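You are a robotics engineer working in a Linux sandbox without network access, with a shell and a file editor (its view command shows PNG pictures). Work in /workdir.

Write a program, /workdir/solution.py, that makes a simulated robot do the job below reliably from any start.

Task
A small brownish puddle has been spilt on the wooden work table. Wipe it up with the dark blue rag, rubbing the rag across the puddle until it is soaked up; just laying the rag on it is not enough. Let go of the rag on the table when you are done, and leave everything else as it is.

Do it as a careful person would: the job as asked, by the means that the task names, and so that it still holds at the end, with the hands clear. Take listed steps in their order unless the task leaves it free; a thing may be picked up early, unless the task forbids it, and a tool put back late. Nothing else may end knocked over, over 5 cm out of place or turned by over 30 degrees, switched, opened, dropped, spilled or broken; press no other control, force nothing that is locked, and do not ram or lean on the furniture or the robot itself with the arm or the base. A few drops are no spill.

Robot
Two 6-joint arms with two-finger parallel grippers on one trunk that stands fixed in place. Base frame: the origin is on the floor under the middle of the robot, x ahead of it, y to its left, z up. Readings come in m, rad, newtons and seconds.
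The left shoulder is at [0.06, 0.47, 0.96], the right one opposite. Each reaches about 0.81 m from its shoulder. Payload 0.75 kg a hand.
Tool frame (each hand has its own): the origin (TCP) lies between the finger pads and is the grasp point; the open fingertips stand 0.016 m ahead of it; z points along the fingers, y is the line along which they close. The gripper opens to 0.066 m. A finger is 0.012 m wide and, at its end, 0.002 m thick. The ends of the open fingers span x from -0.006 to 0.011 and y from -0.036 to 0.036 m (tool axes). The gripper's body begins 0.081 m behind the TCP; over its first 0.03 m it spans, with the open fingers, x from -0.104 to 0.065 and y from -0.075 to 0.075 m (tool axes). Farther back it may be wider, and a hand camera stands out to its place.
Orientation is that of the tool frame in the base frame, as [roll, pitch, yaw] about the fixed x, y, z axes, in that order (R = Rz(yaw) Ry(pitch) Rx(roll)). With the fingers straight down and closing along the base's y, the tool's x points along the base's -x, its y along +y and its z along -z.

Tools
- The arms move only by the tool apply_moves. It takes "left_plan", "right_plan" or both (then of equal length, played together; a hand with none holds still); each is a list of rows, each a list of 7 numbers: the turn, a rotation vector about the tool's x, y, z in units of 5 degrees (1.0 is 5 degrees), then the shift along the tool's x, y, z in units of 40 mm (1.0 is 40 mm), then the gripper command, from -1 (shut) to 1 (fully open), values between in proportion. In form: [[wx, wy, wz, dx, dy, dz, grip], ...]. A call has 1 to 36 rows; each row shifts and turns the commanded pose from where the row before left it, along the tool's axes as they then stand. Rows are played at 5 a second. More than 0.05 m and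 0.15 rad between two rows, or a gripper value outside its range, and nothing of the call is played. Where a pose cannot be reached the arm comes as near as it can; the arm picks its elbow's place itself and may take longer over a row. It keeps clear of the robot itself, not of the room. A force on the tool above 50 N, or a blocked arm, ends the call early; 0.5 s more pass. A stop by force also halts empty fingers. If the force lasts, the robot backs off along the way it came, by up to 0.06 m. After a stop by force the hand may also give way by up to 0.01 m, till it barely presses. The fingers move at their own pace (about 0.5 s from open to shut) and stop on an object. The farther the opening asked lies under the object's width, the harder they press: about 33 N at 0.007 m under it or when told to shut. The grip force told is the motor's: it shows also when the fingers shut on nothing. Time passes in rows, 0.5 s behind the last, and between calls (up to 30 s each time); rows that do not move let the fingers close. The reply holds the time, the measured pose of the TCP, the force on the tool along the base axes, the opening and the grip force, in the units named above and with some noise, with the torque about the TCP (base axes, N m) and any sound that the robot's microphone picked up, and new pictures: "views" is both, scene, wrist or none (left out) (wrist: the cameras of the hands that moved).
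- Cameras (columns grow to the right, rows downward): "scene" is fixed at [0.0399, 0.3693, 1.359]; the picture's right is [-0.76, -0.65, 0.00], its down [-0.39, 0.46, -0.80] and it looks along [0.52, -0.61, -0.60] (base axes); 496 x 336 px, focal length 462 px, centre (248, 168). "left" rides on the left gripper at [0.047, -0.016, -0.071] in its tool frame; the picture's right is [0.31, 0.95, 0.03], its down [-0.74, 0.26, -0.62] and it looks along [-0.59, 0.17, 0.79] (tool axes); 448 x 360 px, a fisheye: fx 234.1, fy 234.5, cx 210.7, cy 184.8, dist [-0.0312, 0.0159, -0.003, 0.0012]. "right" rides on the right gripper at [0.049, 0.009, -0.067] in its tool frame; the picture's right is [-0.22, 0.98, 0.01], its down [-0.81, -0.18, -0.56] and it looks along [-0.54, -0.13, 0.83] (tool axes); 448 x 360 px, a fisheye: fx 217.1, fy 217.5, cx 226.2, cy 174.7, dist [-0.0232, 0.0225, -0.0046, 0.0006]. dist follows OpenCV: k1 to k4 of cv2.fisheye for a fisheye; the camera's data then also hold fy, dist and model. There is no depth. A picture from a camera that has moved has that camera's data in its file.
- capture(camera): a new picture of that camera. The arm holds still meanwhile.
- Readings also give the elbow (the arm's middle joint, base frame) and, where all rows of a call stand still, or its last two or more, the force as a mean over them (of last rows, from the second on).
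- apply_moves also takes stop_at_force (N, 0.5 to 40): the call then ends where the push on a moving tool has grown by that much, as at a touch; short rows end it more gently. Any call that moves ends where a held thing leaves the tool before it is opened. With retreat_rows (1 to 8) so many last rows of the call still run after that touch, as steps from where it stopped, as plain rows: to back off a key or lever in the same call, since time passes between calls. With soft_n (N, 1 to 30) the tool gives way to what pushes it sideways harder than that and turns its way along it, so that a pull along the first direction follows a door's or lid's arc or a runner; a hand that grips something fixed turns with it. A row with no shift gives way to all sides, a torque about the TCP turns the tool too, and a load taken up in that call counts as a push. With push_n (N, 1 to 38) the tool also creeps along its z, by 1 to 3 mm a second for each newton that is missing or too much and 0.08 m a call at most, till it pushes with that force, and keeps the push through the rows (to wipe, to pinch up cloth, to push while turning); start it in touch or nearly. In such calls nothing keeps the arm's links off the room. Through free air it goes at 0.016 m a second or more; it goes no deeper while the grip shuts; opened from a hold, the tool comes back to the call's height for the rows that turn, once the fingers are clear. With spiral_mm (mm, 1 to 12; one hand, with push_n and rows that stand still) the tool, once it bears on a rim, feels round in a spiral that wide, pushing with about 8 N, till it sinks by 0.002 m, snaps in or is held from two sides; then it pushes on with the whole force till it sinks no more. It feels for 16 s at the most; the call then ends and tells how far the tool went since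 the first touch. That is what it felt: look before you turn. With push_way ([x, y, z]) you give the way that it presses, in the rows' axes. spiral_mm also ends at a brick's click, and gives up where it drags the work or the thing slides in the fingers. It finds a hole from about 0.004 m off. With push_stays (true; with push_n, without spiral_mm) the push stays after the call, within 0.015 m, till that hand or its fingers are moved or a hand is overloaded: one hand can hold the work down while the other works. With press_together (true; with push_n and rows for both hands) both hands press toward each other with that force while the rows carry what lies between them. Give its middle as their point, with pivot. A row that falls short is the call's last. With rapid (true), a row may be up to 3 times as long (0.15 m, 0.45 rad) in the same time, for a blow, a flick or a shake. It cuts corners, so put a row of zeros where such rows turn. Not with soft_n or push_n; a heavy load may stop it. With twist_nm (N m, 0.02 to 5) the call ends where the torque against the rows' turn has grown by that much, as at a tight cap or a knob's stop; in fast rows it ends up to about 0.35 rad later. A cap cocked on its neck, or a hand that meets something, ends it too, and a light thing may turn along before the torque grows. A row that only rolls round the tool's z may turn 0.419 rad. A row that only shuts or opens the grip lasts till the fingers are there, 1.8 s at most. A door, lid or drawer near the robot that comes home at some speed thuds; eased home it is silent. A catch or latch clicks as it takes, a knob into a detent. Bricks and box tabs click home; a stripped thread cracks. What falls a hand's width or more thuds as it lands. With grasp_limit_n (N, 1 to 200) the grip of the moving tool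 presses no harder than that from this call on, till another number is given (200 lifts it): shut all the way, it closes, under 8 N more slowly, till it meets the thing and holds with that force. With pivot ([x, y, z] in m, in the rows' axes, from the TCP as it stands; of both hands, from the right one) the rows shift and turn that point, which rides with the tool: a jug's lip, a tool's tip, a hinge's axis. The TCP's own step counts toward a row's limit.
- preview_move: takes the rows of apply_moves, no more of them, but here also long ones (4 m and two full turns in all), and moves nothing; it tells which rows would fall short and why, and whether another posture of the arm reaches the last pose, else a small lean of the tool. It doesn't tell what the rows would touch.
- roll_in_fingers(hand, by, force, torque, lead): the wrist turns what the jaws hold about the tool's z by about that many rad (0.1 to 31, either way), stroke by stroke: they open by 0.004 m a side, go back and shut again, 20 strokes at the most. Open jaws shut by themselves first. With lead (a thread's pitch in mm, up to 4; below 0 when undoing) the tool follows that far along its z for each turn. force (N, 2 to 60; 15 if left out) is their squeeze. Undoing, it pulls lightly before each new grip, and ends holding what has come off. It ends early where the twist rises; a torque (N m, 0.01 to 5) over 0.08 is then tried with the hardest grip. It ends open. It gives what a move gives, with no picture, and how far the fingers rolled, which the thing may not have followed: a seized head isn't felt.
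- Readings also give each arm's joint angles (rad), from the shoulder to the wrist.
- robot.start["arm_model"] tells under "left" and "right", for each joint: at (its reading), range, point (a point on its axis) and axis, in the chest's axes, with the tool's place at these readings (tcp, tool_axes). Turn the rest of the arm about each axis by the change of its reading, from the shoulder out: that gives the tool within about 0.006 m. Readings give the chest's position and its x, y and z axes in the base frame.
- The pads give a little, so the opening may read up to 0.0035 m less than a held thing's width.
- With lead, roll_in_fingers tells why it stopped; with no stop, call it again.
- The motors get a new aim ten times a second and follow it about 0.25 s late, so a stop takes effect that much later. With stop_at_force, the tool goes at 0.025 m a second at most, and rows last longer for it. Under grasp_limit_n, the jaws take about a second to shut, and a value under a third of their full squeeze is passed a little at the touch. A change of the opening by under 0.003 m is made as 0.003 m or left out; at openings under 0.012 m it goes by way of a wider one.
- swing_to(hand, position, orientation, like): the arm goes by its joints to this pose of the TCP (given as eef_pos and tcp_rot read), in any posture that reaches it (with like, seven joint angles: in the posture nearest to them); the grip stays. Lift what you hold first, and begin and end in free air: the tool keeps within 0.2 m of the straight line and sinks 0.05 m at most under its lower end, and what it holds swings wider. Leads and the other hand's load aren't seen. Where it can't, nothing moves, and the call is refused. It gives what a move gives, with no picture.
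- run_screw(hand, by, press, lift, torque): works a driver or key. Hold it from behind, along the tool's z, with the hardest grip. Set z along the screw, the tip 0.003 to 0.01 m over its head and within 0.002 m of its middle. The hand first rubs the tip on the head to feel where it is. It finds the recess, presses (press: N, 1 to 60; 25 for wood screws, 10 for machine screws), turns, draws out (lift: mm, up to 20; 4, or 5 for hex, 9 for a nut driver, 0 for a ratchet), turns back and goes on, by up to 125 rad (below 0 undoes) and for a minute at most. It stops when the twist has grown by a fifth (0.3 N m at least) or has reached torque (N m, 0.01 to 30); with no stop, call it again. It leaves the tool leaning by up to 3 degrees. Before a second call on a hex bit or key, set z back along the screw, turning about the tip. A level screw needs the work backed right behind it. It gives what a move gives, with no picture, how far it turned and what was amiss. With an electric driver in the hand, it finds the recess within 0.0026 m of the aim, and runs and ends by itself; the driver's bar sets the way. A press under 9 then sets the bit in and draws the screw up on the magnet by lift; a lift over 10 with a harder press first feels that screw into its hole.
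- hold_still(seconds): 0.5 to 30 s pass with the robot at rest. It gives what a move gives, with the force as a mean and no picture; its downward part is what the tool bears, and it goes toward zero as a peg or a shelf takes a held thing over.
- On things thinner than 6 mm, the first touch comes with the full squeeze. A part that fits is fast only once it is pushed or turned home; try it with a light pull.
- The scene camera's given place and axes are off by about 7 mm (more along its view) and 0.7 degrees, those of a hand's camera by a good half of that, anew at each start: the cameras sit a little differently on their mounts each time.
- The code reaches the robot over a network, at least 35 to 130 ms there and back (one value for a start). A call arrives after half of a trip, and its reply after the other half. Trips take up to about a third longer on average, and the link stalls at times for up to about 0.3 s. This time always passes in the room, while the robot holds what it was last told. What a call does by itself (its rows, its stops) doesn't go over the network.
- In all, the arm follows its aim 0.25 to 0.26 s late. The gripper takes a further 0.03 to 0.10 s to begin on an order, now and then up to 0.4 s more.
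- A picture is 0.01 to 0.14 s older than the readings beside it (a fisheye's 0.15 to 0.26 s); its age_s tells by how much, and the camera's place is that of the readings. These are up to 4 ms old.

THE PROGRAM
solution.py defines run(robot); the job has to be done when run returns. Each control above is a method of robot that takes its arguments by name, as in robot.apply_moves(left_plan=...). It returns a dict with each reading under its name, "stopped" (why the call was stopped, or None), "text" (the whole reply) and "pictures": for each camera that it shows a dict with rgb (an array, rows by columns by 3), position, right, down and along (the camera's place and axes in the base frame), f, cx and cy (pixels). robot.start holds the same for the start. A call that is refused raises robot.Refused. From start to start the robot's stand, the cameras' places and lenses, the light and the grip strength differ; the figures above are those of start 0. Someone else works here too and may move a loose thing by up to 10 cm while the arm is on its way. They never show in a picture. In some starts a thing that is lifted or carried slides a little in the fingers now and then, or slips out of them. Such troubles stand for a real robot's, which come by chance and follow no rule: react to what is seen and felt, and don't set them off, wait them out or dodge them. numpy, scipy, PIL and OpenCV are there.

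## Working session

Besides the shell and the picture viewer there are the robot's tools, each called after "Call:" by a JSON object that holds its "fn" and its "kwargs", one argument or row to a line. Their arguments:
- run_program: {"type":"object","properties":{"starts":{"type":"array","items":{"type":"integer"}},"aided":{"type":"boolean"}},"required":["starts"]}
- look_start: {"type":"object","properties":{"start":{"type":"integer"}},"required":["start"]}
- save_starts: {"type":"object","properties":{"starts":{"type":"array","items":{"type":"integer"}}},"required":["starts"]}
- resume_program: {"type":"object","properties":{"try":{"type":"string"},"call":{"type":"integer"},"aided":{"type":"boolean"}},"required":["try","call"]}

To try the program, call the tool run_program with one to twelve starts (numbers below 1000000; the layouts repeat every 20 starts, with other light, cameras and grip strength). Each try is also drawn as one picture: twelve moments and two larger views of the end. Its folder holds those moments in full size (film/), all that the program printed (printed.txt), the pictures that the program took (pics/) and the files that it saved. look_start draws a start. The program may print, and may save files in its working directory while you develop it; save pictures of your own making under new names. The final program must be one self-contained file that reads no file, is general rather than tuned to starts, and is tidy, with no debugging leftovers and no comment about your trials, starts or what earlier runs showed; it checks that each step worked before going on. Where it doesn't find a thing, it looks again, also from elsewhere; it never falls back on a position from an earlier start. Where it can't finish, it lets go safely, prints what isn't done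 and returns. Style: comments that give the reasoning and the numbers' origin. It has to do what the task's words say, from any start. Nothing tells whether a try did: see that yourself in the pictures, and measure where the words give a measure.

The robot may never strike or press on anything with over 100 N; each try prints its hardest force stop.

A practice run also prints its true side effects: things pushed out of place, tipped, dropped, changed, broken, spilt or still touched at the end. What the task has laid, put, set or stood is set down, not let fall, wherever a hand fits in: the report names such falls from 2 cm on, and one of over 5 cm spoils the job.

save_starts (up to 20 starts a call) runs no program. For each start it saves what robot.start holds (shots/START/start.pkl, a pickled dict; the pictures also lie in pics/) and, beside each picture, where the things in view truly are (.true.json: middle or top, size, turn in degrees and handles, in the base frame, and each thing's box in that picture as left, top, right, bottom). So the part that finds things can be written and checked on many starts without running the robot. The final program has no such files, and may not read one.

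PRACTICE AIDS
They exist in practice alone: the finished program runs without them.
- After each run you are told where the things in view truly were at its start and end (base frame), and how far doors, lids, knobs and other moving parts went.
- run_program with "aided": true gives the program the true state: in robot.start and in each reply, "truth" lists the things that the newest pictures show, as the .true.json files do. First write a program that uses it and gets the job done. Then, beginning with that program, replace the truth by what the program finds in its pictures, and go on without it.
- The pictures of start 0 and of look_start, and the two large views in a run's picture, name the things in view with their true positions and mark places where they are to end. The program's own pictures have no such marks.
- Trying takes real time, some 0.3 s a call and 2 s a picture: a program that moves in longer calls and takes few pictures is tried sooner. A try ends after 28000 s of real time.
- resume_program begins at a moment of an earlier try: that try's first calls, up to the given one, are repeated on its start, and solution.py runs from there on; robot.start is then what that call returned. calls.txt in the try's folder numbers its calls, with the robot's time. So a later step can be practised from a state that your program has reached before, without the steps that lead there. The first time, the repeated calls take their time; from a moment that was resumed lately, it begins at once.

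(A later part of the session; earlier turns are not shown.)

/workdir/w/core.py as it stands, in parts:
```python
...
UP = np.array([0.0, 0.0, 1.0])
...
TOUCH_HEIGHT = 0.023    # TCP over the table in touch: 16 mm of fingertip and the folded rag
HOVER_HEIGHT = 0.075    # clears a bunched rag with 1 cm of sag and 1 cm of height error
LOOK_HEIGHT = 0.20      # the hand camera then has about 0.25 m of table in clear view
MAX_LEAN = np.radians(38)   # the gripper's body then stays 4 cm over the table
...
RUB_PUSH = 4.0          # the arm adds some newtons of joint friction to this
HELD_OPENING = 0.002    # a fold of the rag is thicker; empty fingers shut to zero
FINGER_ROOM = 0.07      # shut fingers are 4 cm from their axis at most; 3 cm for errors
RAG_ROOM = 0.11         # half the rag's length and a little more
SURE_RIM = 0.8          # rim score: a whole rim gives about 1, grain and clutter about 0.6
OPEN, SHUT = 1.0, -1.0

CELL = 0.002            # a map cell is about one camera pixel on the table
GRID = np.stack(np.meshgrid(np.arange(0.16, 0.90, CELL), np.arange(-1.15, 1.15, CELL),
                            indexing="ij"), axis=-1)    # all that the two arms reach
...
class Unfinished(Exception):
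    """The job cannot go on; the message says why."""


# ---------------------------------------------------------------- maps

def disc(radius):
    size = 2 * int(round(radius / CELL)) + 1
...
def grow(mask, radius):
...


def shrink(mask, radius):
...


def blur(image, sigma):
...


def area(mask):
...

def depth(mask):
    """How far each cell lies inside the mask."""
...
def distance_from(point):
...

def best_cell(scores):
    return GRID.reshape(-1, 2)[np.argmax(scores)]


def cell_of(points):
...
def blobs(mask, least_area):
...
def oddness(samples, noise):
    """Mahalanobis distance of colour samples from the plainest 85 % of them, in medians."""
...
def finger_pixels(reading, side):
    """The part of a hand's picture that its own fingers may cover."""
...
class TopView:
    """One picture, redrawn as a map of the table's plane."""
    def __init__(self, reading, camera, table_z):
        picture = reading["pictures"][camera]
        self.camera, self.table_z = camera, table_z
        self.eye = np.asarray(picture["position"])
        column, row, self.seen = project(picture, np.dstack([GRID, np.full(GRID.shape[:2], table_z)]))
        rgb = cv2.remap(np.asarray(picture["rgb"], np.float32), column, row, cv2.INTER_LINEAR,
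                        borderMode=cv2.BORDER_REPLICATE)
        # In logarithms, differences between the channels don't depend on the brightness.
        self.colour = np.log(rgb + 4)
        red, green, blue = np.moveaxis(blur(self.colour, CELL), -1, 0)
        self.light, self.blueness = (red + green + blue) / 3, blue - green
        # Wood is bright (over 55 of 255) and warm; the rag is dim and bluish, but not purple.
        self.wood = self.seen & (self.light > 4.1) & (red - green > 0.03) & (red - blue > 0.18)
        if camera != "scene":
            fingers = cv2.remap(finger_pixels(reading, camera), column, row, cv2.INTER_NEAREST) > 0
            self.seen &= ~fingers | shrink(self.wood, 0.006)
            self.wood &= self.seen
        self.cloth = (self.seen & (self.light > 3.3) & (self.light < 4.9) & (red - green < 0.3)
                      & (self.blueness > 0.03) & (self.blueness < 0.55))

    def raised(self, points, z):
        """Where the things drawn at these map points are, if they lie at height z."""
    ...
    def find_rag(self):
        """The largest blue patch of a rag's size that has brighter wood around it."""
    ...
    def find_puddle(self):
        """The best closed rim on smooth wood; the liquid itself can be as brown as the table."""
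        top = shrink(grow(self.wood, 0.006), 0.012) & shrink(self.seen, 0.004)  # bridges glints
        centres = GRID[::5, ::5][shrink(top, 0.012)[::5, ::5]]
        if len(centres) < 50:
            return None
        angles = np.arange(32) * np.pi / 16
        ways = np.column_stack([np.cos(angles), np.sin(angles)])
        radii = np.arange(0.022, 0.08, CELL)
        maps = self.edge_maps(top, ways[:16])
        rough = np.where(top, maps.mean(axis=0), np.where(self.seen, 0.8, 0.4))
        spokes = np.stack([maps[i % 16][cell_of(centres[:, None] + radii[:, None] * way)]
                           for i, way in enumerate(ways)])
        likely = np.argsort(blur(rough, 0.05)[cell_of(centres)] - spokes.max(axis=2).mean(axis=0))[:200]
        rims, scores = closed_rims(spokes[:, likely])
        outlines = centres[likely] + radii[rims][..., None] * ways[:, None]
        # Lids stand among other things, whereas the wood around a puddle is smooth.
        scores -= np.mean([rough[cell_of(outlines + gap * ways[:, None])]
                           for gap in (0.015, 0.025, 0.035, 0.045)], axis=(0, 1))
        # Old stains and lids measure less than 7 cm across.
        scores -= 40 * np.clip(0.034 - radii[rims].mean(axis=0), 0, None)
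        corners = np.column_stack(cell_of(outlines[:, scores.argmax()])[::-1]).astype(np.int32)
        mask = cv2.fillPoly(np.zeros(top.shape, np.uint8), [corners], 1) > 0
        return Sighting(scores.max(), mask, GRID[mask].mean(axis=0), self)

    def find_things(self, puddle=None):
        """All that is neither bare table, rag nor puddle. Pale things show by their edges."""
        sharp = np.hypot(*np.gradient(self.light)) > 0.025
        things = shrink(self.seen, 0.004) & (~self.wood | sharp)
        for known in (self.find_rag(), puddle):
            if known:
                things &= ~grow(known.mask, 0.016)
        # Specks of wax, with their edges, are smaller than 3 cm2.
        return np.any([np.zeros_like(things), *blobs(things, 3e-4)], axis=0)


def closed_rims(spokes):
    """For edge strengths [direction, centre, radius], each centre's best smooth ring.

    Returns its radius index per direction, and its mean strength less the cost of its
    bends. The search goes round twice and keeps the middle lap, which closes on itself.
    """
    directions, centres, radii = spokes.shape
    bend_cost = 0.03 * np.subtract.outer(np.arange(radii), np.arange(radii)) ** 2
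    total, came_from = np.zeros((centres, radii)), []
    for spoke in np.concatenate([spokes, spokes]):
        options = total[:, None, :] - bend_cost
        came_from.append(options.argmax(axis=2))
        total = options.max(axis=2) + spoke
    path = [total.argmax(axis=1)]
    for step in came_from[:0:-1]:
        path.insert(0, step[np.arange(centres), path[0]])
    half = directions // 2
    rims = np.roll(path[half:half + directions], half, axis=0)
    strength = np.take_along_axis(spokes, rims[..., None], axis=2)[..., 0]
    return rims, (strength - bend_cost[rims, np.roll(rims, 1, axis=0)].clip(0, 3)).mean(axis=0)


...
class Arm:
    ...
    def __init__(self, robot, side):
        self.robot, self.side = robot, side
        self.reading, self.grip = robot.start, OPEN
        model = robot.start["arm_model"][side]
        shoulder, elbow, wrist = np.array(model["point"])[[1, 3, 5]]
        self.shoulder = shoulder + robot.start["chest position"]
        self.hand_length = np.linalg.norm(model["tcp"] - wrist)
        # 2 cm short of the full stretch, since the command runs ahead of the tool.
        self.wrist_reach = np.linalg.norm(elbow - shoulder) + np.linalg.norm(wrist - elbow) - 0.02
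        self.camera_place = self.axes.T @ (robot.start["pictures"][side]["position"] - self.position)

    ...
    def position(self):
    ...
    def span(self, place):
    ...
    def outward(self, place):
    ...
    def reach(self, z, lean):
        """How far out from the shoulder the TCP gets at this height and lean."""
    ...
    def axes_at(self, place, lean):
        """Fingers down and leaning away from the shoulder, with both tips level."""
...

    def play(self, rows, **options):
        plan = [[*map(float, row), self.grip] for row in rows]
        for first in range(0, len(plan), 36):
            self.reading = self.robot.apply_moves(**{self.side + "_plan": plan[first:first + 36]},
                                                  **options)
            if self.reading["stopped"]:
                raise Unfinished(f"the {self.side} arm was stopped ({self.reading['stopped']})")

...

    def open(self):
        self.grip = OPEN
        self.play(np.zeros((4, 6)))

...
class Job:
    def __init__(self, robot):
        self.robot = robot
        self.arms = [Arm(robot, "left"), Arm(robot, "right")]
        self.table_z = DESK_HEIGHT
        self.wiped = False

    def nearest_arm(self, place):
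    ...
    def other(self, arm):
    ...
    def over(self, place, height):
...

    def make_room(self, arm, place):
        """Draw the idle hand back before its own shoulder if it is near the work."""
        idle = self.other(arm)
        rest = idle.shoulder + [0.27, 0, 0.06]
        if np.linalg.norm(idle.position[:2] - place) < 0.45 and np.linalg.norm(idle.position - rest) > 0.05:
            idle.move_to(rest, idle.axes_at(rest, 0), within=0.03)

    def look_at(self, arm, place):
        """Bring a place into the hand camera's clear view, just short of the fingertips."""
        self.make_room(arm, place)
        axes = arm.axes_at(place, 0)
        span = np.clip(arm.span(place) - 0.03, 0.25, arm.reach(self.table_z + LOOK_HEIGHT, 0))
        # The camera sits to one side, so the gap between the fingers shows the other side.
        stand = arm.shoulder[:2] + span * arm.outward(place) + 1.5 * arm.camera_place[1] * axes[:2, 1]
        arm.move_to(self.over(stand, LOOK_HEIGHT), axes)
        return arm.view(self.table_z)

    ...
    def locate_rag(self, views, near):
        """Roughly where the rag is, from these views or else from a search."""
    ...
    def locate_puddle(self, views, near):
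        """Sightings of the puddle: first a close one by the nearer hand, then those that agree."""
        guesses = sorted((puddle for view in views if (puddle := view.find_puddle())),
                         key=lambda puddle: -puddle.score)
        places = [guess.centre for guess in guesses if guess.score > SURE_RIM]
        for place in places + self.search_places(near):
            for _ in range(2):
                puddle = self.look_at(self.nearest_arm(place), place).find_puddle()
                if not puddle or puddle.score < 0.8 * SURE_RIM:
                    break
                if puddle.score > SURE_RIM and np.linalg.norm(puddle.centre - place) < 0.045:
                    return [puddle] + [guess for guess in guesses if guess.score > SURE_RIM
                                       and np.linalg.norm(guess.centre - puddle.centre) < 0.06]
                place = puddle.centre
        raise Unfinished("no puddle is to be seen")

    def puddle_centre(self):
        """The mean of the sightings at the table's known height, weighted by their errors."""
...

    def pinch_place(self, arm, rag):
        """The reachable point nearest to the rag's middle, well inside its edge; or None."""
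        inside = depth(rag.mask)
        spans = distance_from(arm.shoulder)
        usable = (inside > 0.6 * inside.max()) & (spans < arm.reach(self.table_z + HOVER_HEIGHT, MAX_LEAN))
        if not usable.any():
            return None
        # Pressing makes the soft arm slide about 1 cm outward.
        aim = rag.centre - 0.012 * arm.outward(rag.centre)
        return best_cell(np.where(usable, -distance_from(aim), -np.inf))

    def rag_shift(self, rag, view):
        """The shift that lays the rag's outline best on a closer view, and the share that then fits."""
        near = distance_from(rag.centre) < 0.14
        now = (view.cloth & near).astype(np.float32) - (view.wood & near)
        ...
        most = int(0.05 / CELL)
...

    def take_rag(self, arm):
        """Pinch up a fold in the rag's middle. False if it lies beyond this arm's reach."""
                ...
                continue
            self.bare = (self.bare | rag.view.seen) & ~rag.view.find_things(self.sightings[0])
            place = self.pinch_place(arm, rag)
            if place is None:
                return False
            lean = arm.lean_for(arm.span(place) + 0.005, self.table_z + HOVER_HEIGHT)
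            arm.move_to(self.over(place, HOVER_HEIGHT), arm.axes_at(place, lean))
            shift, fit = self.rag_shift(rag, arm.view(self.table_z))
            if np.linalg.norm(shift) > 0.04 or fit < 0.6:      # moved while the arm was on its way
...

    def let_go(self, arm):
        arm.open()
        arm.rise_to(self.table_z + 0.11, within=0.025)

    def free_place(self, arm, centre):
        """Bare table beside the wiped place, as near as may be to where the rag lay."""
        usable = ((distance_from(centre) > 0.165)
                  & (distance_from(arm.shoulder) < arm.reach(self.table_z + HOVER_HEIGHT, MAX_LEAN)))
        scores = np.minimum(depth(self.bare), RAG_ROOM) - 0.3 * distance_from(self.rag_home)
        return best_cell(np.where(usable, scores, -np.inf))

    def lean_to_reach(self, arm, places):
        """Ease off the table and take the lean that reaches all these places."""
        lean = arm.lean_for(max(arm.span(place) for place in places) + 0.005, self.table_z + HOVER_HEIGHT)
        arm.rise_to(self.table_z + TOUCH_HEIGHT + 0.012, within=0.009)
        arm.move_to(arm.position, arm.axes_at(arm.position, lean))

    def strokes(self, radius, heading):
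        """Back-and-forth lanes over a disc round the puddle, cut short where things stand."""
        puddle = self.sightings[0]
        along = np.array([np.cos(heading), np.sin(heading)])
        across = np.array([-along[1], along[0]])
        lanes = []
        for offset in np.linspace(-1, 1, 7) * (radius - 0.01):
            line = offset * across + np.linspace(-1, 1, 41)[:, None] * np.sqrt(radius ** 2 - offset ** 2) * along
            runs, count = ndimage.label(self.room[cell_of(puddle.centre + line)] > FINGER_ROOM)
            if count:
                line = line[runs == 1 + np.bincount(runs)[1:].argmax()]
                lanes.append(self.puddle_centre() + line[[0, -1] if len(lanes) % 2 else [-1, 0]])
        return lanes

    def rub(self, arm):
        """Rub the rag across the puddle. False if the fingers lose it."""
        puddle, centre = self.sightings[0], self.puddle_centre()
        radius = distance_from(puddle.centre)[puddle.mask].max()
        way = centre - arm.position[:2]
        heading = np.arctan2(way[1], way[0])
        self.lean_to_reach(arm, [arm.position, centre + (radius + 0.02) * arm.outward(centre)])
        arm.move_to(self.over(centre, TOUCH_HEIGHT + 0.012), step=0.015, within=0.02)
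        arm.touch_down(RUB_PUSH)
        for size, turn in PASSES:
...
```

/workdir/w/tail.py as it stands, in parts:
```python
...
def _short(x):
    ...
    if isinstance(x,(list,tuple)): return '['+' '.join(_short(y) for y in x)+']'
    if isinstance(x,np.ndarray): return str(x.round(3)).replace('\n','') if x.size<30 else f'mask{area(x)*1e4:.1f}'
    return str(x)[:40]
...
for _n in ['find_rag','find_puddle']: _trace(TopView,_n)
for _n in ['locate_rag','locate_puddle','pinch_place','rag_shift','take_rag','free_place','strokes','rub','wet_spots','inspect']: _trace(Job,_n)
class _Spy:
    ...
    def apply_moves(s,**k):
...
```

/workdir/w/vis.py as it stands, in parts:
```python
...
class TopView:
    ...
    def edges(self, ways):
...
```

View /workdir/w/o.png

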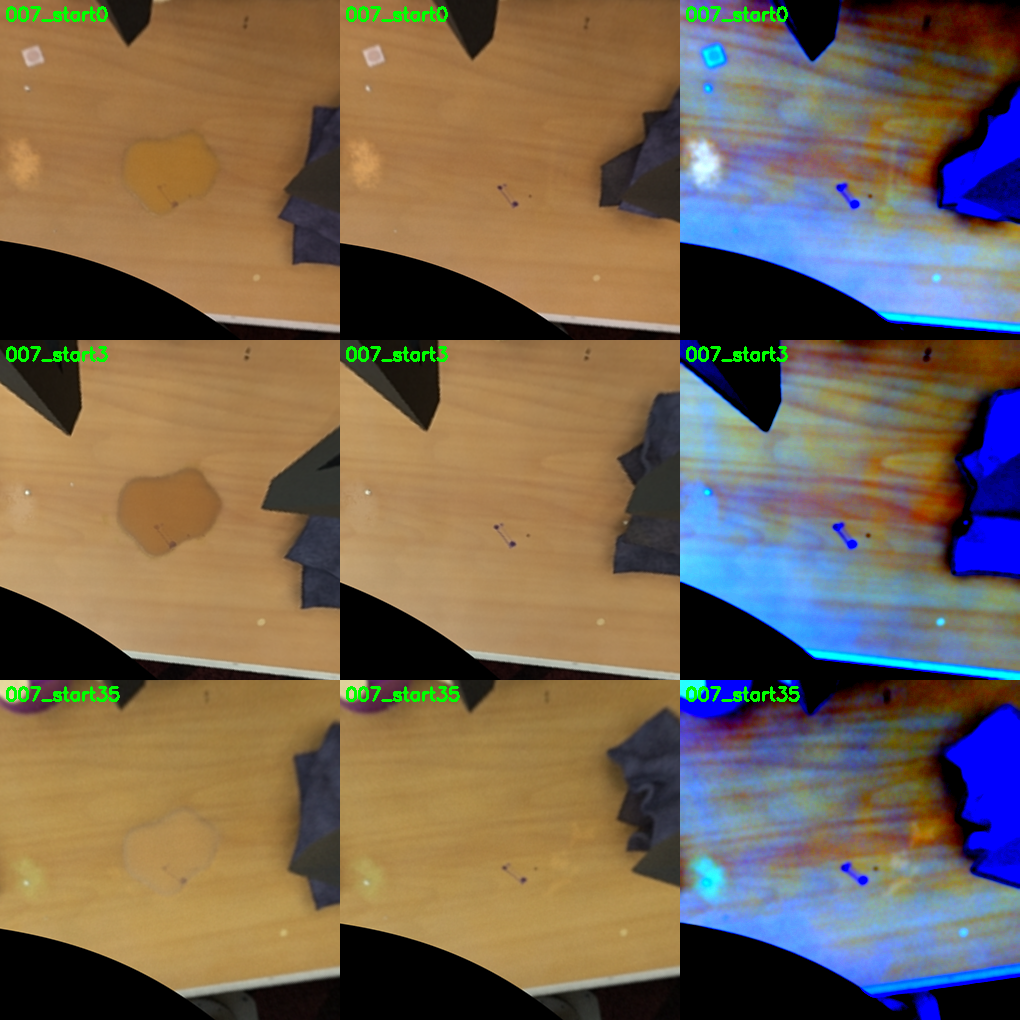

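```bash
cd /workdir/w; python3 - <<'E'
s=open('core.py').read()
def rep(a,b):
    global s
    assert s.count(a)==1,a
    s=s.replace(a,b)
def between(a,b,new):
    global s
    i=s.index(a); j=s.index(b,i) if b else len(s)
    s=s[:i]+new+s[j:]
rep('''    """The job cannot go on; the message says why."""
''','''    """The job cannot go on; the message says why."""


class Setback(Unfinished):
    """A step went wrong in a way that is worth another attempt."""
''')
between("        # Lids stand among","        # Old stains and lids",'''        # Lids stand among other things, whereas the wood around a puddle is smooth.
        around = cell_of([outlines + gap * ways[:, None] for gap in (0.015, 0.025, 0.035, 0.045)])
        scores -= rough[around].mean(axis=(0, 1))
        # A brown liquid is hardly bluer than the wood; white paper is, by 0.3 and more.
        within = cell_of([centres[likely] + part * (outlines - centres[likely]) for part in (0.3, 0.7)])
        bluer = np.median(self.blueness[within], axis=(0, 1)) - np.median(self.blueness[around], axis=(0, 1))
        scores -= 5 * np.clip(bluer - 0.12, 0, None)
''')
rep('''        if camera != "scene":
            fingers = cv2.remap(finger_pixels(reading, camera), column, row, cv2.INTER_NEAREST) > 0
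            self.seen &= ~fingers | shrink(self.wood, 0.006)
''','''        self.fingers = np.zeros_like(self.seen)
        if camera != "scene":
            self.fingers = cv2.remap(finger_pixels(reading, camera), column, row, cv2.INTER_NEAREST) > 0
            self.seen &= ~self.fingers | shrink(self.wood, 0.006)
''')
between("    def find_things","def closed_rims",'''    def find_things(self, rag_place, puddle):
        """Patches that are neither bare table, rag nor puddle. Pale things show by their edges."""
        sharp = np.hypot(*np.gradient(self.light)) > 0.025      # grain stays under 0.01 a cell
        rag = self.cloth & (distance_from(rag_place) < RAG_ROOM + 0.02)
        known = grow(shrink(rag, 0.004) | puddle.mask | self.fingers, 0.022)
        # Specks of wax, with their edges, are smaller than 3 cm2.
        return blobs(shrink(self.seen, 0.004) & (~self.wood | sharp) & ~known, 3e-4)

    def find_marks(self, centre, radius):
        """Spots round a place whose colour stands out of the grain, and the wood that was judged."""
        judged = shrink(grow(self.wood, 0.006), 0.02) & (distance_from(centre) < radius)
        if area(judged) < 0.005:
            return np.zeros_like(judged), np.zeros_like(judged)
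        plain, marks, fine = judged, np.zeros_like(judged), blur(self.colour, CELL)
        for _ in range(3):      # the wood's own colour is taken from where no mark is
            weight = plain[..., None].astype(np.float32)
            tint = fine - blur(fine * weight, 0.015) / (blur(weight, 0.015)[..., None] + 1e-9)
            marks[judged] = oddness(tint[judged], noise=0.003) > 3.5
            plain = judged & ~grow(marks, CELL)
        # Liquid darkens the wood or browns it; crumbs and wax are much paler or bluer.
        specks = judged & ((tint[..., 2] - tint[..., 1] > 0.1) | (tint.mean(axis=-1) > 0.1))
        return grow(shrink(marks & ~grow(specks, 0.008), CELL), CELL), judged


''')
rep('''        # 2 cm short of the full stretch, since the command runs ahead of the tool.
        self.wrist_reach = np.linalg.norm(elbow - shoulder) + np.linalg.norm(wrist - elbow) - 0.02
''','''        # 25 mm short of the full stretch, since the command runs ahead of the tool.
        self.wrist_reach = np.linalg.norm(elbow - shoulder) + np.linalg.norm(wrist - elbow) - 0.025
''')
rep("        self.reading, self.grip = robot.start, OPEN\n","        self.reading, self.grip, self.lean = robot.start, OPEN, 0.0\n")
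between("    def play(","    def open(",'''    def rows_for(self, shifts, turn):
        """Rows for these base-frame shifts, with a turn (tool axes) spread evenly over them."""
        axes, part, rows = self.axes, np.asarray(turn) / len(shifts), []
        for shift in shifts:
            rows.append([*part / np.radians(5), *axes.T @ shift / 0.04])
            axes = axes @ Rotation.from_rotvec(part).as_matrix()
        return rows

    def play(self, rows, **options):
        plan = [[*map(float, row), self.grip] for row in rows]
        for first in range(0, len(plan), MAX_ROWS):
            options[self.side + "_plan"] = plan[first:first + MAX_ROWS]
            self.reading = self.robot.apply_moves(**options)
            if self.reading["stopped"]:
                raise Setback(f"the {self.side} arm was stopped ({self.reading['stopped']})")

    def move_to(self, target, lean=None, within=0.012):
        """Go straight through free air, and make up for what friction holds back."""
        goal = self.axes
        if lean is not None:
            goal, self.lean = self.axes_at(target, lean), lean
        for _ in range(4):
            shift = target - self.position
            turn = Rotation.from_matrix(self.axes.T @ goal).as_rotvec()
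            count = 1 + int(max(np.linalg.norm(shift) / 0.022, np.linalg.norm(turn) / 0.1))
            self.play(self.rows_for([shift / count] * count, turn) + [np.zeros(6)])
            if np.linalg.norm(target - self.position) < within:
                return
        if np.linalg.norm(target - self.position) > 0.03:
            raise Setback(f"the {self.side} hand does not get to {np.round(target, 2)}")

    def press(self, rows, force):
        self.play(rows, push_n=force, push_way=(self.axes.T @ -UP).tolist())

    def touch_down(self, force):
        """Sink under a set push till the hand comes to rest."""
        for _ in range(7):
            before = self.position[2]
            self.press(np.zeros((8, 6)), force)
            if before - self.position[2] < 0.004:    # in free air these rows sink 25 mm
                return
        raise Setback("the hand finds no table under it")

    def slide(self, places, force, lean=None):
        """Slide over the table through these places, at 6 cm/s, pushing down."""
        shifts = []
        for leg in np.diff([self.position[:2], *places], axis=0):
            count = 1 + int(np.linalg.norm(leg) / 0.012)
            shifts += [np.append(leg / count, 0)] * count
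        lean = self.lean if lean is None else lean
        rows, self.lean = self.rows_for(shifts, [0, self.lean - lean, 0]), lean
        self.press(rows, force)
        if not self.holds:
            raise Setback("the rag slipped out of the fingers")

''')
rep("OPEN, SHUT = 1.0, -1.0\n","OPEN, SHUT = 1.0, -1.0\nMAX_ROWS = 36\n")
rep("idle.move_to(rest, idle.axes_at(rest, 0), within=0.03)","idle.move_to(rest, lean=0, within=0.03)")
rep("arm.move_to(self.over(stand, LOOK_HEIGHT), axes)","arm.move_to(self.over(stand, LOOK_HEIGHT), lean=0)")
rep('''        self.wiped = False
''','''        self.rag_home = self.rag_place = None       # where the rag was first and last seen
        self.sightings = []                         # of the puddle, the closest look first
        self.bare = None                            # map: table known to be free
        self.rubbable = None                        # map, as in that look: room for the fingers
        self.to_do = "the puddle is not wiped up"
''')
rep('''    def make_room(''','''    def reachable(self, arm, spare=0.0):
        return distance_from(arm.shoulder) < arm.reach(self.table_z + TOUCH_HEIGHT, MAX_LEAN) - spare

    def lean_for(self, arm, places):
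        return arm.lean_for(max(map(arm.span, places)), self.table_z + TOUCH_HEIGHT)

    def make_room(''')
between("    def pinch_place","    def rag_shift",'''    def map_surroundings(self):
        """Note where the table round the puddle is free, and where the fingers have room."""
        puddle = self.sightings[0]
        view = puddle.view
        self.bare, self.rubbable = view.seen.copy(), np.ones_like(view.seen)
        for thing in view.find_things(self.rag_place, puddle):
            self.bare &= ~thing
            room = FINGERTIP_ROOM
            if area(thing) > 0.003:
                # What juts out over the table is nearer than the map draws it.
                room, drawn = FINGER_ROOM, GRID[thing]
                for height in np.arange(0.005, 0.061, 0.005):
                    thing[cell_of(view.raised(drawn, self.table_z + height))] = True
            self.rubbable &= depth(~thing) > room

    def pinch_place(self, arm, rag):
        """The reachable point nearest to the rag's middle, well inside its edge; or None."""
        inside = depth(rag.mask)
        usable = (inside > 0.6 * inside.max()) & self.reachable(arm)
        # Pressing makes the soft arm slide about 1 cm outward.
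        aim = rag.centre - 0.01 * arm.outward(rag.centre)
        return best_cell(-distance_from(aim), usable) if usable.any() else None

''')
rep('''def best_cell(scores):
    return GRID.reshape(-1, 2)[np.argmax(scores)]
''','''def best_cell(scores, usable):
    return GRID[usable][np.argmax(scores[usable])]
''')
rep('''            self.bare = (self.bare | rag.view.seen) & ~rag.view.find_things(self.sightings[0])
''','''            self.bare |= rag.view.seen
            for thing in rag.view.find_things(rag.centre, self.sightings[0]):
                self.bare &= ~thing
''')
rep('''            lean = arm.lean_for(arm.span(place) + 0.005, self.table_z + HOVER_HEIGHT)
            arm.move_to(self.over(place, HOVER_HEIGHT), arm.axes_at(place, lean))
''','''            arm.move_to(self.over(place, HOVER_HEIGHT), self.lean_for(arm, [place]))
''')
between("    def let_go",None,'''    def let_go(self, arm):
        """Open the fingers where they are, on the table, and draw them straight up."""
        arm.open()
        if arm.position[2] < self.table_z + CLEAR_HEIGHT:
            arm.move_to(self.over(arm.position, CLEAR_HEIGHT), within=0.025)

    def fetch_rag(self, arm):
        """Get the rag into this hand; the other hand first slides it nearer if need be."""
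        if self.take_rag(arm):
            return
        helper = self.other(arm)
        shared = self.reachable(arm, spare=0.04) & self.reachable(helper)
        if self.take_rag(helper):
            self.lay_down(helper, self.free_place(shared))
            if self.take_rag(arm):
                return
        raise Setback("the rag is out of reach")

    def free_place(self, usable):
        """Bare table with room for the rag, as near as may be to where it lay at first."""
        room = np.minimum(depth(self.bare), RAG_ROOM)
        return best_cell(room - 0.3 * distance_from(self.rag_home), usable)

    def lay_down(self, arm, place):
        """Slide the rag to a place, let go and see that it has stayed there."""
        arm.slide([place], CARRY_PUSH, self.lean_for(arm, [place]))
        if np.linalg.norm(arm.position[:2] - place) > 0.015:
            arm.slide([place], CARRY_PUSH)
        self.rag_place = arm.position[:2]
        self.let_go(arm)
        rag = self.look_at(arm, self.rag_place).find_rag()
        if not rag or np.linalg.norm(rag.centre - self.rag_place) > RAG_ROOM:
            raise Setback("the rag is not seen where it was laid")
        self.rag_place = rag.centre

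    def lanes(self, middle, radius, heading):
        """Back-and-forth strokes over a disc, cut short where things stand.

        The disc's middle is given from the puddle's, which ties the maps to the arm's frame.
        """
        along = np.array([np.cos(heading), np.sin(heading)])
        across = np.array([-along[1], along[0]])
        strokes = []
        # 2 cm apart: the pad of cloth under the fingertips is wider than that.
        for offset in np.linspace(-1, 1, int(2 * radius / 0.02) + 1) * (radius - 0.01):
            half = np.sqrt(radius ** 2 - offset ** 2)
            line = middle + offset * across + np.linspace(-half, half, 41)[:, None] * along
            runs, count = ndimage.label(self.rubbable[cell_of(self.sightings[0].centre + line)])
            if count:
                line = line[runs == 1 + np.bincount(runs)[1:].argmax()]
                strokes.append(self.puddle_centre() + line[[0, -1] if len(strokes) % 2 else [-1, 0]])
        if not strokes:
            raise Unfinished("other things stand too near to the wet place")
        return strokes

    def rub(self, arm, wet):
        """Rub across the wet points (given from the puddle's middle), lengthwise and crosswise."""
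        middle, radius = cv2.minEnclosingCircle(wet.astype(np.float32))
        way = self.puddle_centre() - self.rag_home
        heading = np.arctan2(way[1], way[0])
        # The rag pushes some liquid ahead of it, so the later passes go beyond the rim.
        passes = [self.lanes(np.array(middle), max(radius, 0.03) + margin, heading + turn)
                  for margin, turn in ((0, 0), (0.02, np.pi / 2), (0.02, 0))]
        corners = np.concatenate([np.concatenate(strokes) for strokes in passes])
        centre = self.puddle_centre() + middle
        arm.slide([centre], RUB_PUSH, self.lean_for(arm, corners))
        for first in range(0, len(corners), 6):     # the hold is checked every third stroke
            arm.slide(corners[first:first + 6], RUB_PUSH)
        arm.slide([centre], RUB_PUSH)

    def wet_spots(self, arm):
        """Points that are still wet, from the puddle's middle: marks that were not there before."""
        puddle = self.sightings[0]
        radius = distance_from(puddle.centre)[puddle.mask].max() + 0.07
        marks, judged = self.look_at(arm, self.puddle_look).find_marks(puddle.centre, radius)
        if judged[puddle.mask].mean() < 0.9:
            raise Setback("the wiped place is hidden")
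        old, _ = puddle.view.find_marks(puddle.centre, radius + 0.03)
        marks &= ~grow(old & ~grow(puddle.mask, 0.03), 0.012)
        return GRID[marks] - puddle.centre

    def work(self):
        views = [TopView(self.robot.start, camera, self.table_z) for camera in ("scene", "left", "right")]
        self.rag_home = self.rag_place = self.locate_rag(views, near=np.array([0.45, 0.0]))
        self.sightings = self.locate_puddle(views, near=self.rag_place)
        self.map_surroundings()
        puddle = self.sightings[0]
        arm, wet = self.nearest_arm(puddle.centre), GRID[puddle.mask] - puddle.centre
        for _ in range(5):
            try:
                self.fetch_rag(arm)
                self.rub(arm, wet)
                self.to_do = "the table was rubbed but is not seen to be dry"
                aside = self.reachable(arm) & (distance_from(self.puddle_centre()) > ASIDE)
                self.lay_down(arm, self.free_place(aside))
                wet = self.wet_spots(arm)
                if len(wet) * CELL ** 2 < DROP_AREA:
                    return
                reason = "wet spots remain"
            except Setback as setback:
                reason = str(setback)
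                self.let_go_of_all()
        raise Unfinished(reason)

    def let_go_of_all(self):
        for arm in self.arms:
            if arm.grip != OPEN:
                self.rag_place = arm.position[:2]
            self.let_go(arm)


def run(robot):
    job = Job(robot)
    try:
        job.work()
    except (Unfinished, robot.Refused) as trouble:
        print(f"Not done: {job.to_do}; {trouble}.")
        try:
            job.let_go_of_all()
        except (Unfinished, robot.Refused) as trouble:
            print(f"The hands may not be clear: {trouble}.")
''')
rep("                    return [puddle] + [guess","                    self.puddle_look = place\n                    return [puddle] + [guess")
rep("        self.bare = None ","        self.puddle_look = None                     # the place at which that look was aimed\n        self.bare = None ")
rep("HELD_OPENING","CARRY_PUSH = 1.0        # just keeps the rag on the table\nHELD_OPENING") if False else None
s=s.replace("HELD_OPENING = 0.002 ","CARRY_PUSH = 1.0        # just keeps the rag on the table\nHELD_OPENING = 0.002 ")
rep("RAG_ROOM = 0.11 ","FINGERTIP_ROOM = 0.05   # small things are low, and meet only the slim ends of the fingers\nRAG_ROOM = 0.11 ")
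rep("SURE_RIM = 0.8 ","ASIDE = 0.175           # this far from the puddle's middle, the rag leaves the wiped place in view\nDROP_AREA = 0.6e-4      # m2: a single drop, or about 1 % of the puddle\nSURE_RIM = 0.8 ")
rep("LOOK_HEIGHT = 0.20 ","CLEAR_HEIGHT = 0.11     # from here the hand can move sideways over the rag and low things\nLOOK_HEIGHT = 0.20 ")
open('core.py','w').write(s)
E
sed -i "s/'strokes','rub'/'rub','puddle_centreX'/; s/if x.size<30 else f'mask{area(x)\*1e4:.1f}'/if x.size<5 else f'pts{len(x)} {x.mean(0).round(3)}'/" tail.py
cat > weak.py <<'E'

# ---- development: a deliberately poor first round, to test the wet check
_rub=Job.rub
def _weak(self,arm,wet):
    if not hasattr(self,'_n'):
        self._n=1; c=self.puddle_centre()
        arm.slide([c],RUB_PUSH,self.lean_for(arm,[c+[0.03,-0.03]]))
        arm.slide([c+[0,0.03],c-[0,0.03],c+[0,0.03],c-[0,0.03]],RUB_PUSH)
    else: _rub(self,arm,wet)
Job.rub=_weak
E
cat core.py tail.py weak.py > ../solution.py; OMP_NUM_THREADS=1 python3 ev.py | grep -v rag
```

```text
scene
 ok 75 [(0.59, 29, 50), (0.62, 56, 57), (0.68, 11, 49), (0.69, 64, 49), (0.74, 68, 39), (0.75, 78, 58), (0.81, 7, 70), (0.81, 61, 44), (0.87, 44, 53), (0.9, 46, 56), (0.91, 77, 67), (0.94, 1, 50), (0.94, 14, 69), (0.94, 25, 52)]
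 bad [(0.81, 13, 36), (0.8, 57, 65), (0.73, 76, 44), (0.72, 24, 44), (0.53, 48, 40)]
left
 ok 58 [(0.55, 28, 62), (0.76, 22, 60), (0.81, 24, 51), (0.82, 60, 35), (0.83, 8, 57), (0.84, 20, 58), (0.84, 46, 61), (0.85, 45, 67), (0.88, 48, 56), (0.89, 26, 46), (0.89, 59, 47), (0.91, 30, 68), (0.91, 33, 50), (0.91, 36, 46)]
 bad [(0.98, 50, 43), (0.88, 14, 59), (0.82, 47, 82), (0.81, 17, 77), (0.73, 0, 50), (0.72, 74, 43), (0.71, 79, 50), (0.71, 54, 37)]
right
 ok 56 [(0.59, 29, 42), (0.71, 56, 37), (0.73, 6, 51), (0.73, 20, 62), (0.75, 30, 53), (0.76, 7, 63), (0.76, 73, 47), (0.77, 22, 57), (0.8, 36, 43), (0.82, 55, 43), (0.82, 74, 58), (0.83, 31, 46), (0.84, 34, 72), (0.85, 38, 54)]
 bad [(0.81, 42, 69), (0.78, 46, 47), (0.74, 43, 66), (0.72, 28, 47), (0.7, 71, 34), (0.7, 11, 50), (0.68, 63, 116), (0.68, 23, 66)]
[(-1.0, 13), (-1.0, 57), (0.81, 7), (0.88, 48), (0.9, 46), (0.93, 61), (0.95, 56), (0.99, 22), (1.04, 75), (1.05, 6)]
```

Call:
{"fn": "run_program", "kwargs": {
  "starts": [13,14,11,22]
}}

```text
start 13: the program ran to its end; ended at 41 s after 22 calls; force stops 0; side effects: none; picture: runs/008_start13/film.png
truly, at the start (base frame, m): dark blue rag middle [0.491, -0.082, 0.74], its own corners [[0.404, -0.019, 0.735], [0.451, -0.004, 0.737], [0.587, -0.089, 0.735], [0.563, -0.042, 0.735]], 55% lying open; white paper serviette middle [0.555, 0.327, 0.735], its own corners [[0.488, 0.359, 0.733], [0.496, 0.366, 0.734], [0.621, 0.364, 0.734], [0.612, 0.371, 0.734]], 53% lying open; scale unit key middle [0.509, 0.414, 0.755], slid to -0.0 (shut 0.0, open 0.001); scale tare key middle [0.509, 0.434, 0.755], slid to -0.0 (shut 0.0, open 0.001); scale power key middle [0.509, 0.454, 0.755], slid to -0.0 (shut 0.0, open 0.001); wick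 sticker middle [0.639, 0.233, 0.733], turned -137.0 degrees; wooden craft stick middle [0.687, 0.174, 0.791], turned -138.0 degrees; wooden craft stick middle [0.712, 0.252, 0.794], turned -149.0 degrees; wooden craft stick middle [0.717, 0.221, 0.793], turned 138.0 degrees; white kitchen scale middle [0.587, 0.47, 0.75], turned -90.0 degrees; purple wax bowl middle [0.717, 0.201, 0.762], turned -26.0 degrees; wooden craft stick middle [0.736, 0.168, 0.794], turned -142.0 degrees; waxy gold tin middle [0.638, -0.064, 0.753], turned -115.0 degrees
truly, at the end (base frame, m): dark blue rag middle [0.494, -0.079, 0.74], its own corners [[0.407, -0.015, 0.735], [0.454, -0.002, 0.737], [0.589, -0.085, 0.735], [0.566, -0.039, 0.735]], 56% lying open; waxy gold tin middle [0.638, -0.064, 0.753], turned -115.0 degrees; probe sheath middle [0.684, -0.038, 0.74], turned 87.0 degrees; thermometer unit key middle [0.689, 0.039, 0.747], slid to -0.0 (shut 0.0, open 0.001); probe thermometer middle [0.688, 0.022, 0.74], turned 83.0 degrees; thermometer power key middle [0.69, 0.076, 0.747], slid to -0.0 (shut 0.0, open 0.001); copper tin lid middle [0.728, 0.003, 0.741], turned -96.0 degrees; gold tin lid middle [0.76, -0.061, 0.773], turned -96.0 degrees; lighter button middle [0.715, 0.05, 0.738], slid to -0.0 (shut 0.0, open 0.004); shut gold tin middle [0.76, -0.061, 0.755], turned -96.0 degrees; teal gas lighter middle [0.728, 0.082, 0.738], turned -102.0 degrees; black tin middle [0.797, -0.001, 0.751], turned -96.0 degrees; steel melting mug middle [0.802, -0.165, 0.779], turned -175.0 degrees; wooden craft stick middle [0.736, 0.168, 0.794], turned -142.0 degrees; black tin lid middle [0.793, 0.085, 0.739], turned -96.0 degrees; purple wax bowl middle [0.717, 0.201, 0.762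], turned -26.0 degrees
truly, parts that move: scale unit key slides from 0 (shut) to 1 (open) mm: -0 at the start, -0 to -0 on the way, -0 at the end; scale tare key slides from 0 (shut) to 1 (open) mm: -0 at the start, -0 to -0 on the way, -0 at the end; scale power key slides from 0 (shut) to 1 (open) mm: -0 at the start, -0 to -0 on the way, -0 at the end; lighter button slides from 0 (shut) to 4 (open) mm: -0 at the start, -0 to -0 on the way, -0 at the end; thermometer unit key slides from 0 (shut) to 1 (open) mm: -0 at the start, -0 to -0 on the way, -0 at the end; thermometer power key slides from 0 (shut) to 1 (open) mm: -0 at the start, -0 to -0 on the way, -0 at the end
Not done: the puddle is not wiped up; a row must be a list of 7 entries.

start 14: the program ran to its end; ended at 27 s after 14 calls; force stops 0; side effects: none; picture: runs/008_start14/film.png
truly, at the start (base frame, m): dark blue rag middle [0.601, -0.745, 0.755], its own corners [[0.506, -0.695, 0.751], [0.55, -0.674, 0.752], [0.696, -0.739, 0.751], [0.667, -0.696, 0.751]], 55% lying open; white paper serviette middle [0.61, -0.332, 0.75], its own corners [[0.538, -0.309, 0.748], [0.545, -0.301, 0.749], [0.669, -0.286, 0.749], [0.66, -0.281, 0.749]], 53% lying open; wick sticker middle [0.644, -0.396, 0.749], turned -147.0 degrees; crumpled tissue middle [0.563, 0.094, 0.761]; white kitchen scale middle [0.622, -0.186, 0.765], turned -82.0 degrees
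truly, at the end (base frame, m): dark blue rag middle [0.593, -0.744, 0.754], its own corners [[0.498, -0.692, 0.751], [0.542, -0.673, 0.752], [0.688, -0.74, 0.751], [0.659, -0.696, 0.751]], 56% lying open; waxy gold tin middle [0.774, -0.758, 0.768], turned -101.0 degrees; probe sheath middle [0.786, -0.676, 0.755], turned 95.0 degrees; thermometer unit key middle [0.78, -0.6, 0.762], slid to -0.0 (shut 0.0, open 0.001); copper tin lid middle [0.824, -0.63, 0.756], turned -88.0 degrees; probe thermometer middle [0.782, -0.617, 0.755], turned 90.0 degrees; thermometer power key middle [0.777, -0.563, 0.762], slid to -0.0 (shut 0.0, open 0.001); gold tin lid middle [0.865, -0.689, 0.788], turned -88.0 degrees; lighter button middle [0.805, -0.584, 0.753], slid to -0.0 (shut 0.0, open 0.004); shut gold tin middle [0.865, -0.689, 0.77], turned -88.0 degrees; teal gas lighter middle [0.814, -0.552, 0.753], turned -94.0 degrees; black tin middle [0.893, -0.625, 0.766], turned -88.0 degrees; wooden craft stick middle [0.76, -0.465, 0.806], turned -130.0 degrees; steel melting mug middle [0.928, -0.777, 0.794], turned -136.0 degrees; wooden craft stick middle [0.81, -0.465, 0.809], turned -134.0 degrees; black tin lid middle [0.877, -0.539, 0.754], turned -88.0 degrees
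truly, parts that move: thermometer power key slides from 0 (shut) to 1 (open) mm: -0 at the start, -0 to -0 on the way, -0 at the end; thermometer unit key slides from 0 (shut) to 1 (open) mm: -0 at the start, -0 to -0 on the way, -0 at the end; lighter button slides from 0 (shut) to 4 (open) mm: -0 at the start, -0 to -0 on the way, -0 at the end
Not done: the puddle is not wiped up; a row must be a list of 7 entries.

start 11: the program ran to its end; ended at 29 s after 15 calls; force stops 0; side effects: none; picture: runs/008_start11/film.png
truly, at the start (base frame, m): dark blue rag middle [0.487, -0.121, 0.75], its own corners [[0.396, -0.064, 0.746], [0.442, -0.046, 0.747], [0.582, -0.122, 0.746], [0.556, -0.077, 0.746]], 55% lying open; white paper serviette middle [0.526, 0.291, 0.745], its own corners [[0.456, 0.319, 0.744], [0.464, 0.326, 0.744], [0.588, 0.332, 0.745], [0.579, 0.338, 0.744]], 53% lying open; scale unit key middle [0.474, 0.375, 0.766], slid to -0.0 (shut 0.0, open 0.001); wooden craft stick middle [0.666, 0.147, 0.801], turned -134.0 degrees; scale tare key middle [0.473, 0.395, 0.766], slid to -0.0 (shut 0.0, open 0.001); wick sticker middle [0.62, 0.216, 0.744], turned -126.0 degrees; scale power key middle [0.472, 0.415, 0.766], slid to -0.0 (shut 0.0, open 0.001); waxy gold tin middle [0.637, -0.101, 0.764], turned -79.0 degrees; wooden craft stick middle [0.686, 0.225, 0.805], turned -145.0 degrees; wooden craft stick middle [0.694, 0.195, 0.803], turned 142.0 degrees; probe thermometer middle [0.677, -0.006, 0.75], turned 86.0 degrees; wooden craft stick middle [0.716, 0.143, 0.805], turned -138.0 degrees; purple wax bowl middle [0.695, 0.176, 0.773], turned -22.0 degrees; probe sheath middle [0.677, -0.066, 0.75], turned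 91.0 degrees; white kitchen scale middle [0.549, 0.435, 0.761], turned -87.0 degrees
truly, at the end (base frame, m): dark blue rag middle [0.484, -0.122, 0.75], its own corners [[0.393, -0.063, 0.746], [0.44, -0.046, 0.747], [0.579, -0.125, 0.746], [0.554, -0.079, 0.746]], 56% lying open; waxy gold tin middle [0.637, -0.101, 0.764], turned -79.0 degrees; probe sheath middle [0.677, -0.066, 0.75], turned 91.0 degrees; thermometer unit key middle [0.676, 0.011, 0.757], slid to -0.0 (shut 0.0, open 0.001); probe thermometer middle [0.677, -0.006, 0.75], turned 86.0 degrees; copper tin lid middle [0.718, -0.022, 0.751], turned -92.0 degrees; gold tin lid middle [0.754, -0.084, 0.783], turned -92.0 degrees; shut gold tin middle [0.754, -0.084, 0.765], turned -92.0 degrees; teal gas lighter middle [0.714, 0.057, 0.749], turned -98.0 degrees; black tin middle [0.787, -0.022, 0.761], turned -92.0 degrees; black tin lid middle [0.777, 0.064, 0.749], turned -92.0 degrees; steel melting mug middle [0.867, -0.164, 0.789], turned -176.0 degrees; clean purple bowl middle [0.883, -0.016, 0.773], turned -92.0 degrees
truly, parts that move: scale unit key slides from 0 (shut) to 1 (open) mm: -0 at the start, -0 to -0 on the way, -0 at the end; scale tare key slides from 0 (shut) to 1 (open) mm: -0 at the start, -0 to -0 on the way, -0 at the end; scale power key slides from 0 (shut) to 1 (open) mm: -0 at the start, -0 to -0 on the way, -0 at the end; thermometer unit key slides from 0 (shut) to 1 (open) mm: -0 at the start, -0 to -0 on the way, -0 at the end
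Not done: the puddle is not wiped up; a row must be a list of 7 entries.

start 22: the program ran to its end; ended at 31 s after 16 calls; force stops 0; side effects: none; picture: runs/008_start22/film.png
truly, at the start (base frame, m): dark blue rag middle [0.414, -0.09, 0.744], its own corners [[0.319, -0.037, 0.74], [0.365, -0.017, 0.741], [0.509, -0.086, 0.74], [0.481, -0.042, 0.74]], 55% lying open; wooden craft stick middle [0.579, 0.187, 0.795], turned -131.0 degrees; white paper serviette middle [0.432, 0.323, 0.739], its own corners [[0.36, 0.348, 0.738], [0.368, 0.356, 0.738], [0.492, 0.368, 0.739], [0.483, 0.373, 0.738]], 53% lying open; wooden craft stick middle [0.595, 0.266, 0.799], turned -142.0 degrees; wooden craft stick middle [0.604, 0.236, 0.797], turned 144.0 degrees; scale unit key middle [0.376, 0.405, 0.76], slid to -0.0 (shut 0.0, open 0.001); scale tare key middle [0.374, 0.425, 0.76], slid to -0.0 (shut 0.0, open 0.001); wooden craft stick middle [0.629, 0.186, 0.799], turned -135.0 degrees; purple wax bowl middle [0.606, 0.217, 0.767], turned -19.0 degrees; wick sticker middle [0.529, 0.336, 0.738], turned -107.0 degrees; scale power key middle [0.371, 0.445, 0.76], slid to -0.0 (shut 0.0, open 0.001); waxy gold tin middle [0.555, -0.153, 0.758], turned -145.0 degrees; probe thermometer middle [0.597, 0.035, 0.744], turned 89.0 degrees; white kitchen scale middle [0.447, 0.469, 0.755], turned -84.0 degrees; teal gas lighter middle [0.631, 0.099, 0.743], turned -95.0 degrees; probe sheath middle [0.6, -0.025, 0.744], turned 94.0 degrees
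truly, at the end (base frame, m): dark blue rag middle [0.409, -0.088, 0.744], its own corners [[0.317, -0.035, 0.74], [0.361, -0.018, 0.741], [0.505, -0.085, 0.74], [0.476, -0.04, 0.74]], 55% lying open; waxy gold tin middle [0.555, -0.153, 0.758], turned -145.0 degrees; probe sheath middle [0.6, -0.025, 0.744], turned 94.0 degrees; thermometer unit key middle [0.596, 0.052, 0.751], slid to -0.0 (shut 0.0, open 0.001); gold tin lid middle [0.669, -0.053, 0.777], turned -57.0 degrees; probe thermometer middle [0.597, 0.035, 0.744], turned 89.0 degrees; copper tin lid middle [0.639, 0.021, 0.745], turned -89.0 degrees; shut gold tin middle [0.669, -0.053, 0.759], turned -57.0 degrees; lighter button middle [0.621, 0.067, 0.743], slid to -0.0 (shut 0.0, open 0.004); teal gas lighter middle [0.631, 0.099, 0.743], turned -95.0 degrees; wooden craft stick middle [0.579, 0.187, 0.795], turned -131.0 degrees; black tin middle [0.708, 0.024, 0.755], turned -89.0 degrees; steel melting mug middle [0.739, -0.117, 0.783], turned -121.0 degrees; wooden craft stick middle [0.629, 0.186, 0.799], turned -135.0 degrees; black tin lid middle [0.694, 0.11, 0.743], turned -89.0 degrees; purple wax bowl middle [0.606, 0.217, 0.767], turned -19.0 degrees
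truly, parts that move: scale unit key slides from 0 (shut) to 1 (open) mm: -0 at the start, -0 to -0 on the way, -0 at the end; scale tare key slides from 0 (shut) to 1 (open) mm: -0 at the start, -0 to -0 on the way, -0 at the end; scale power key slides from 0 (shut) to 1 (open) mm: -0 at the start, -0 to -0 on the way, -0 at the end; lighter button slides from 0 (shut) to 4 (open) mm: -0 at the start, -0 to -0 on the way, -0 at the end; thermometer unit key slides from 0 (shut) to 1 (open) mm: -0 at the start, -0 to -0 on the way, -0 at the end
Not done: the puddle is not wiped up; a row must be a list of 7 entries.
```

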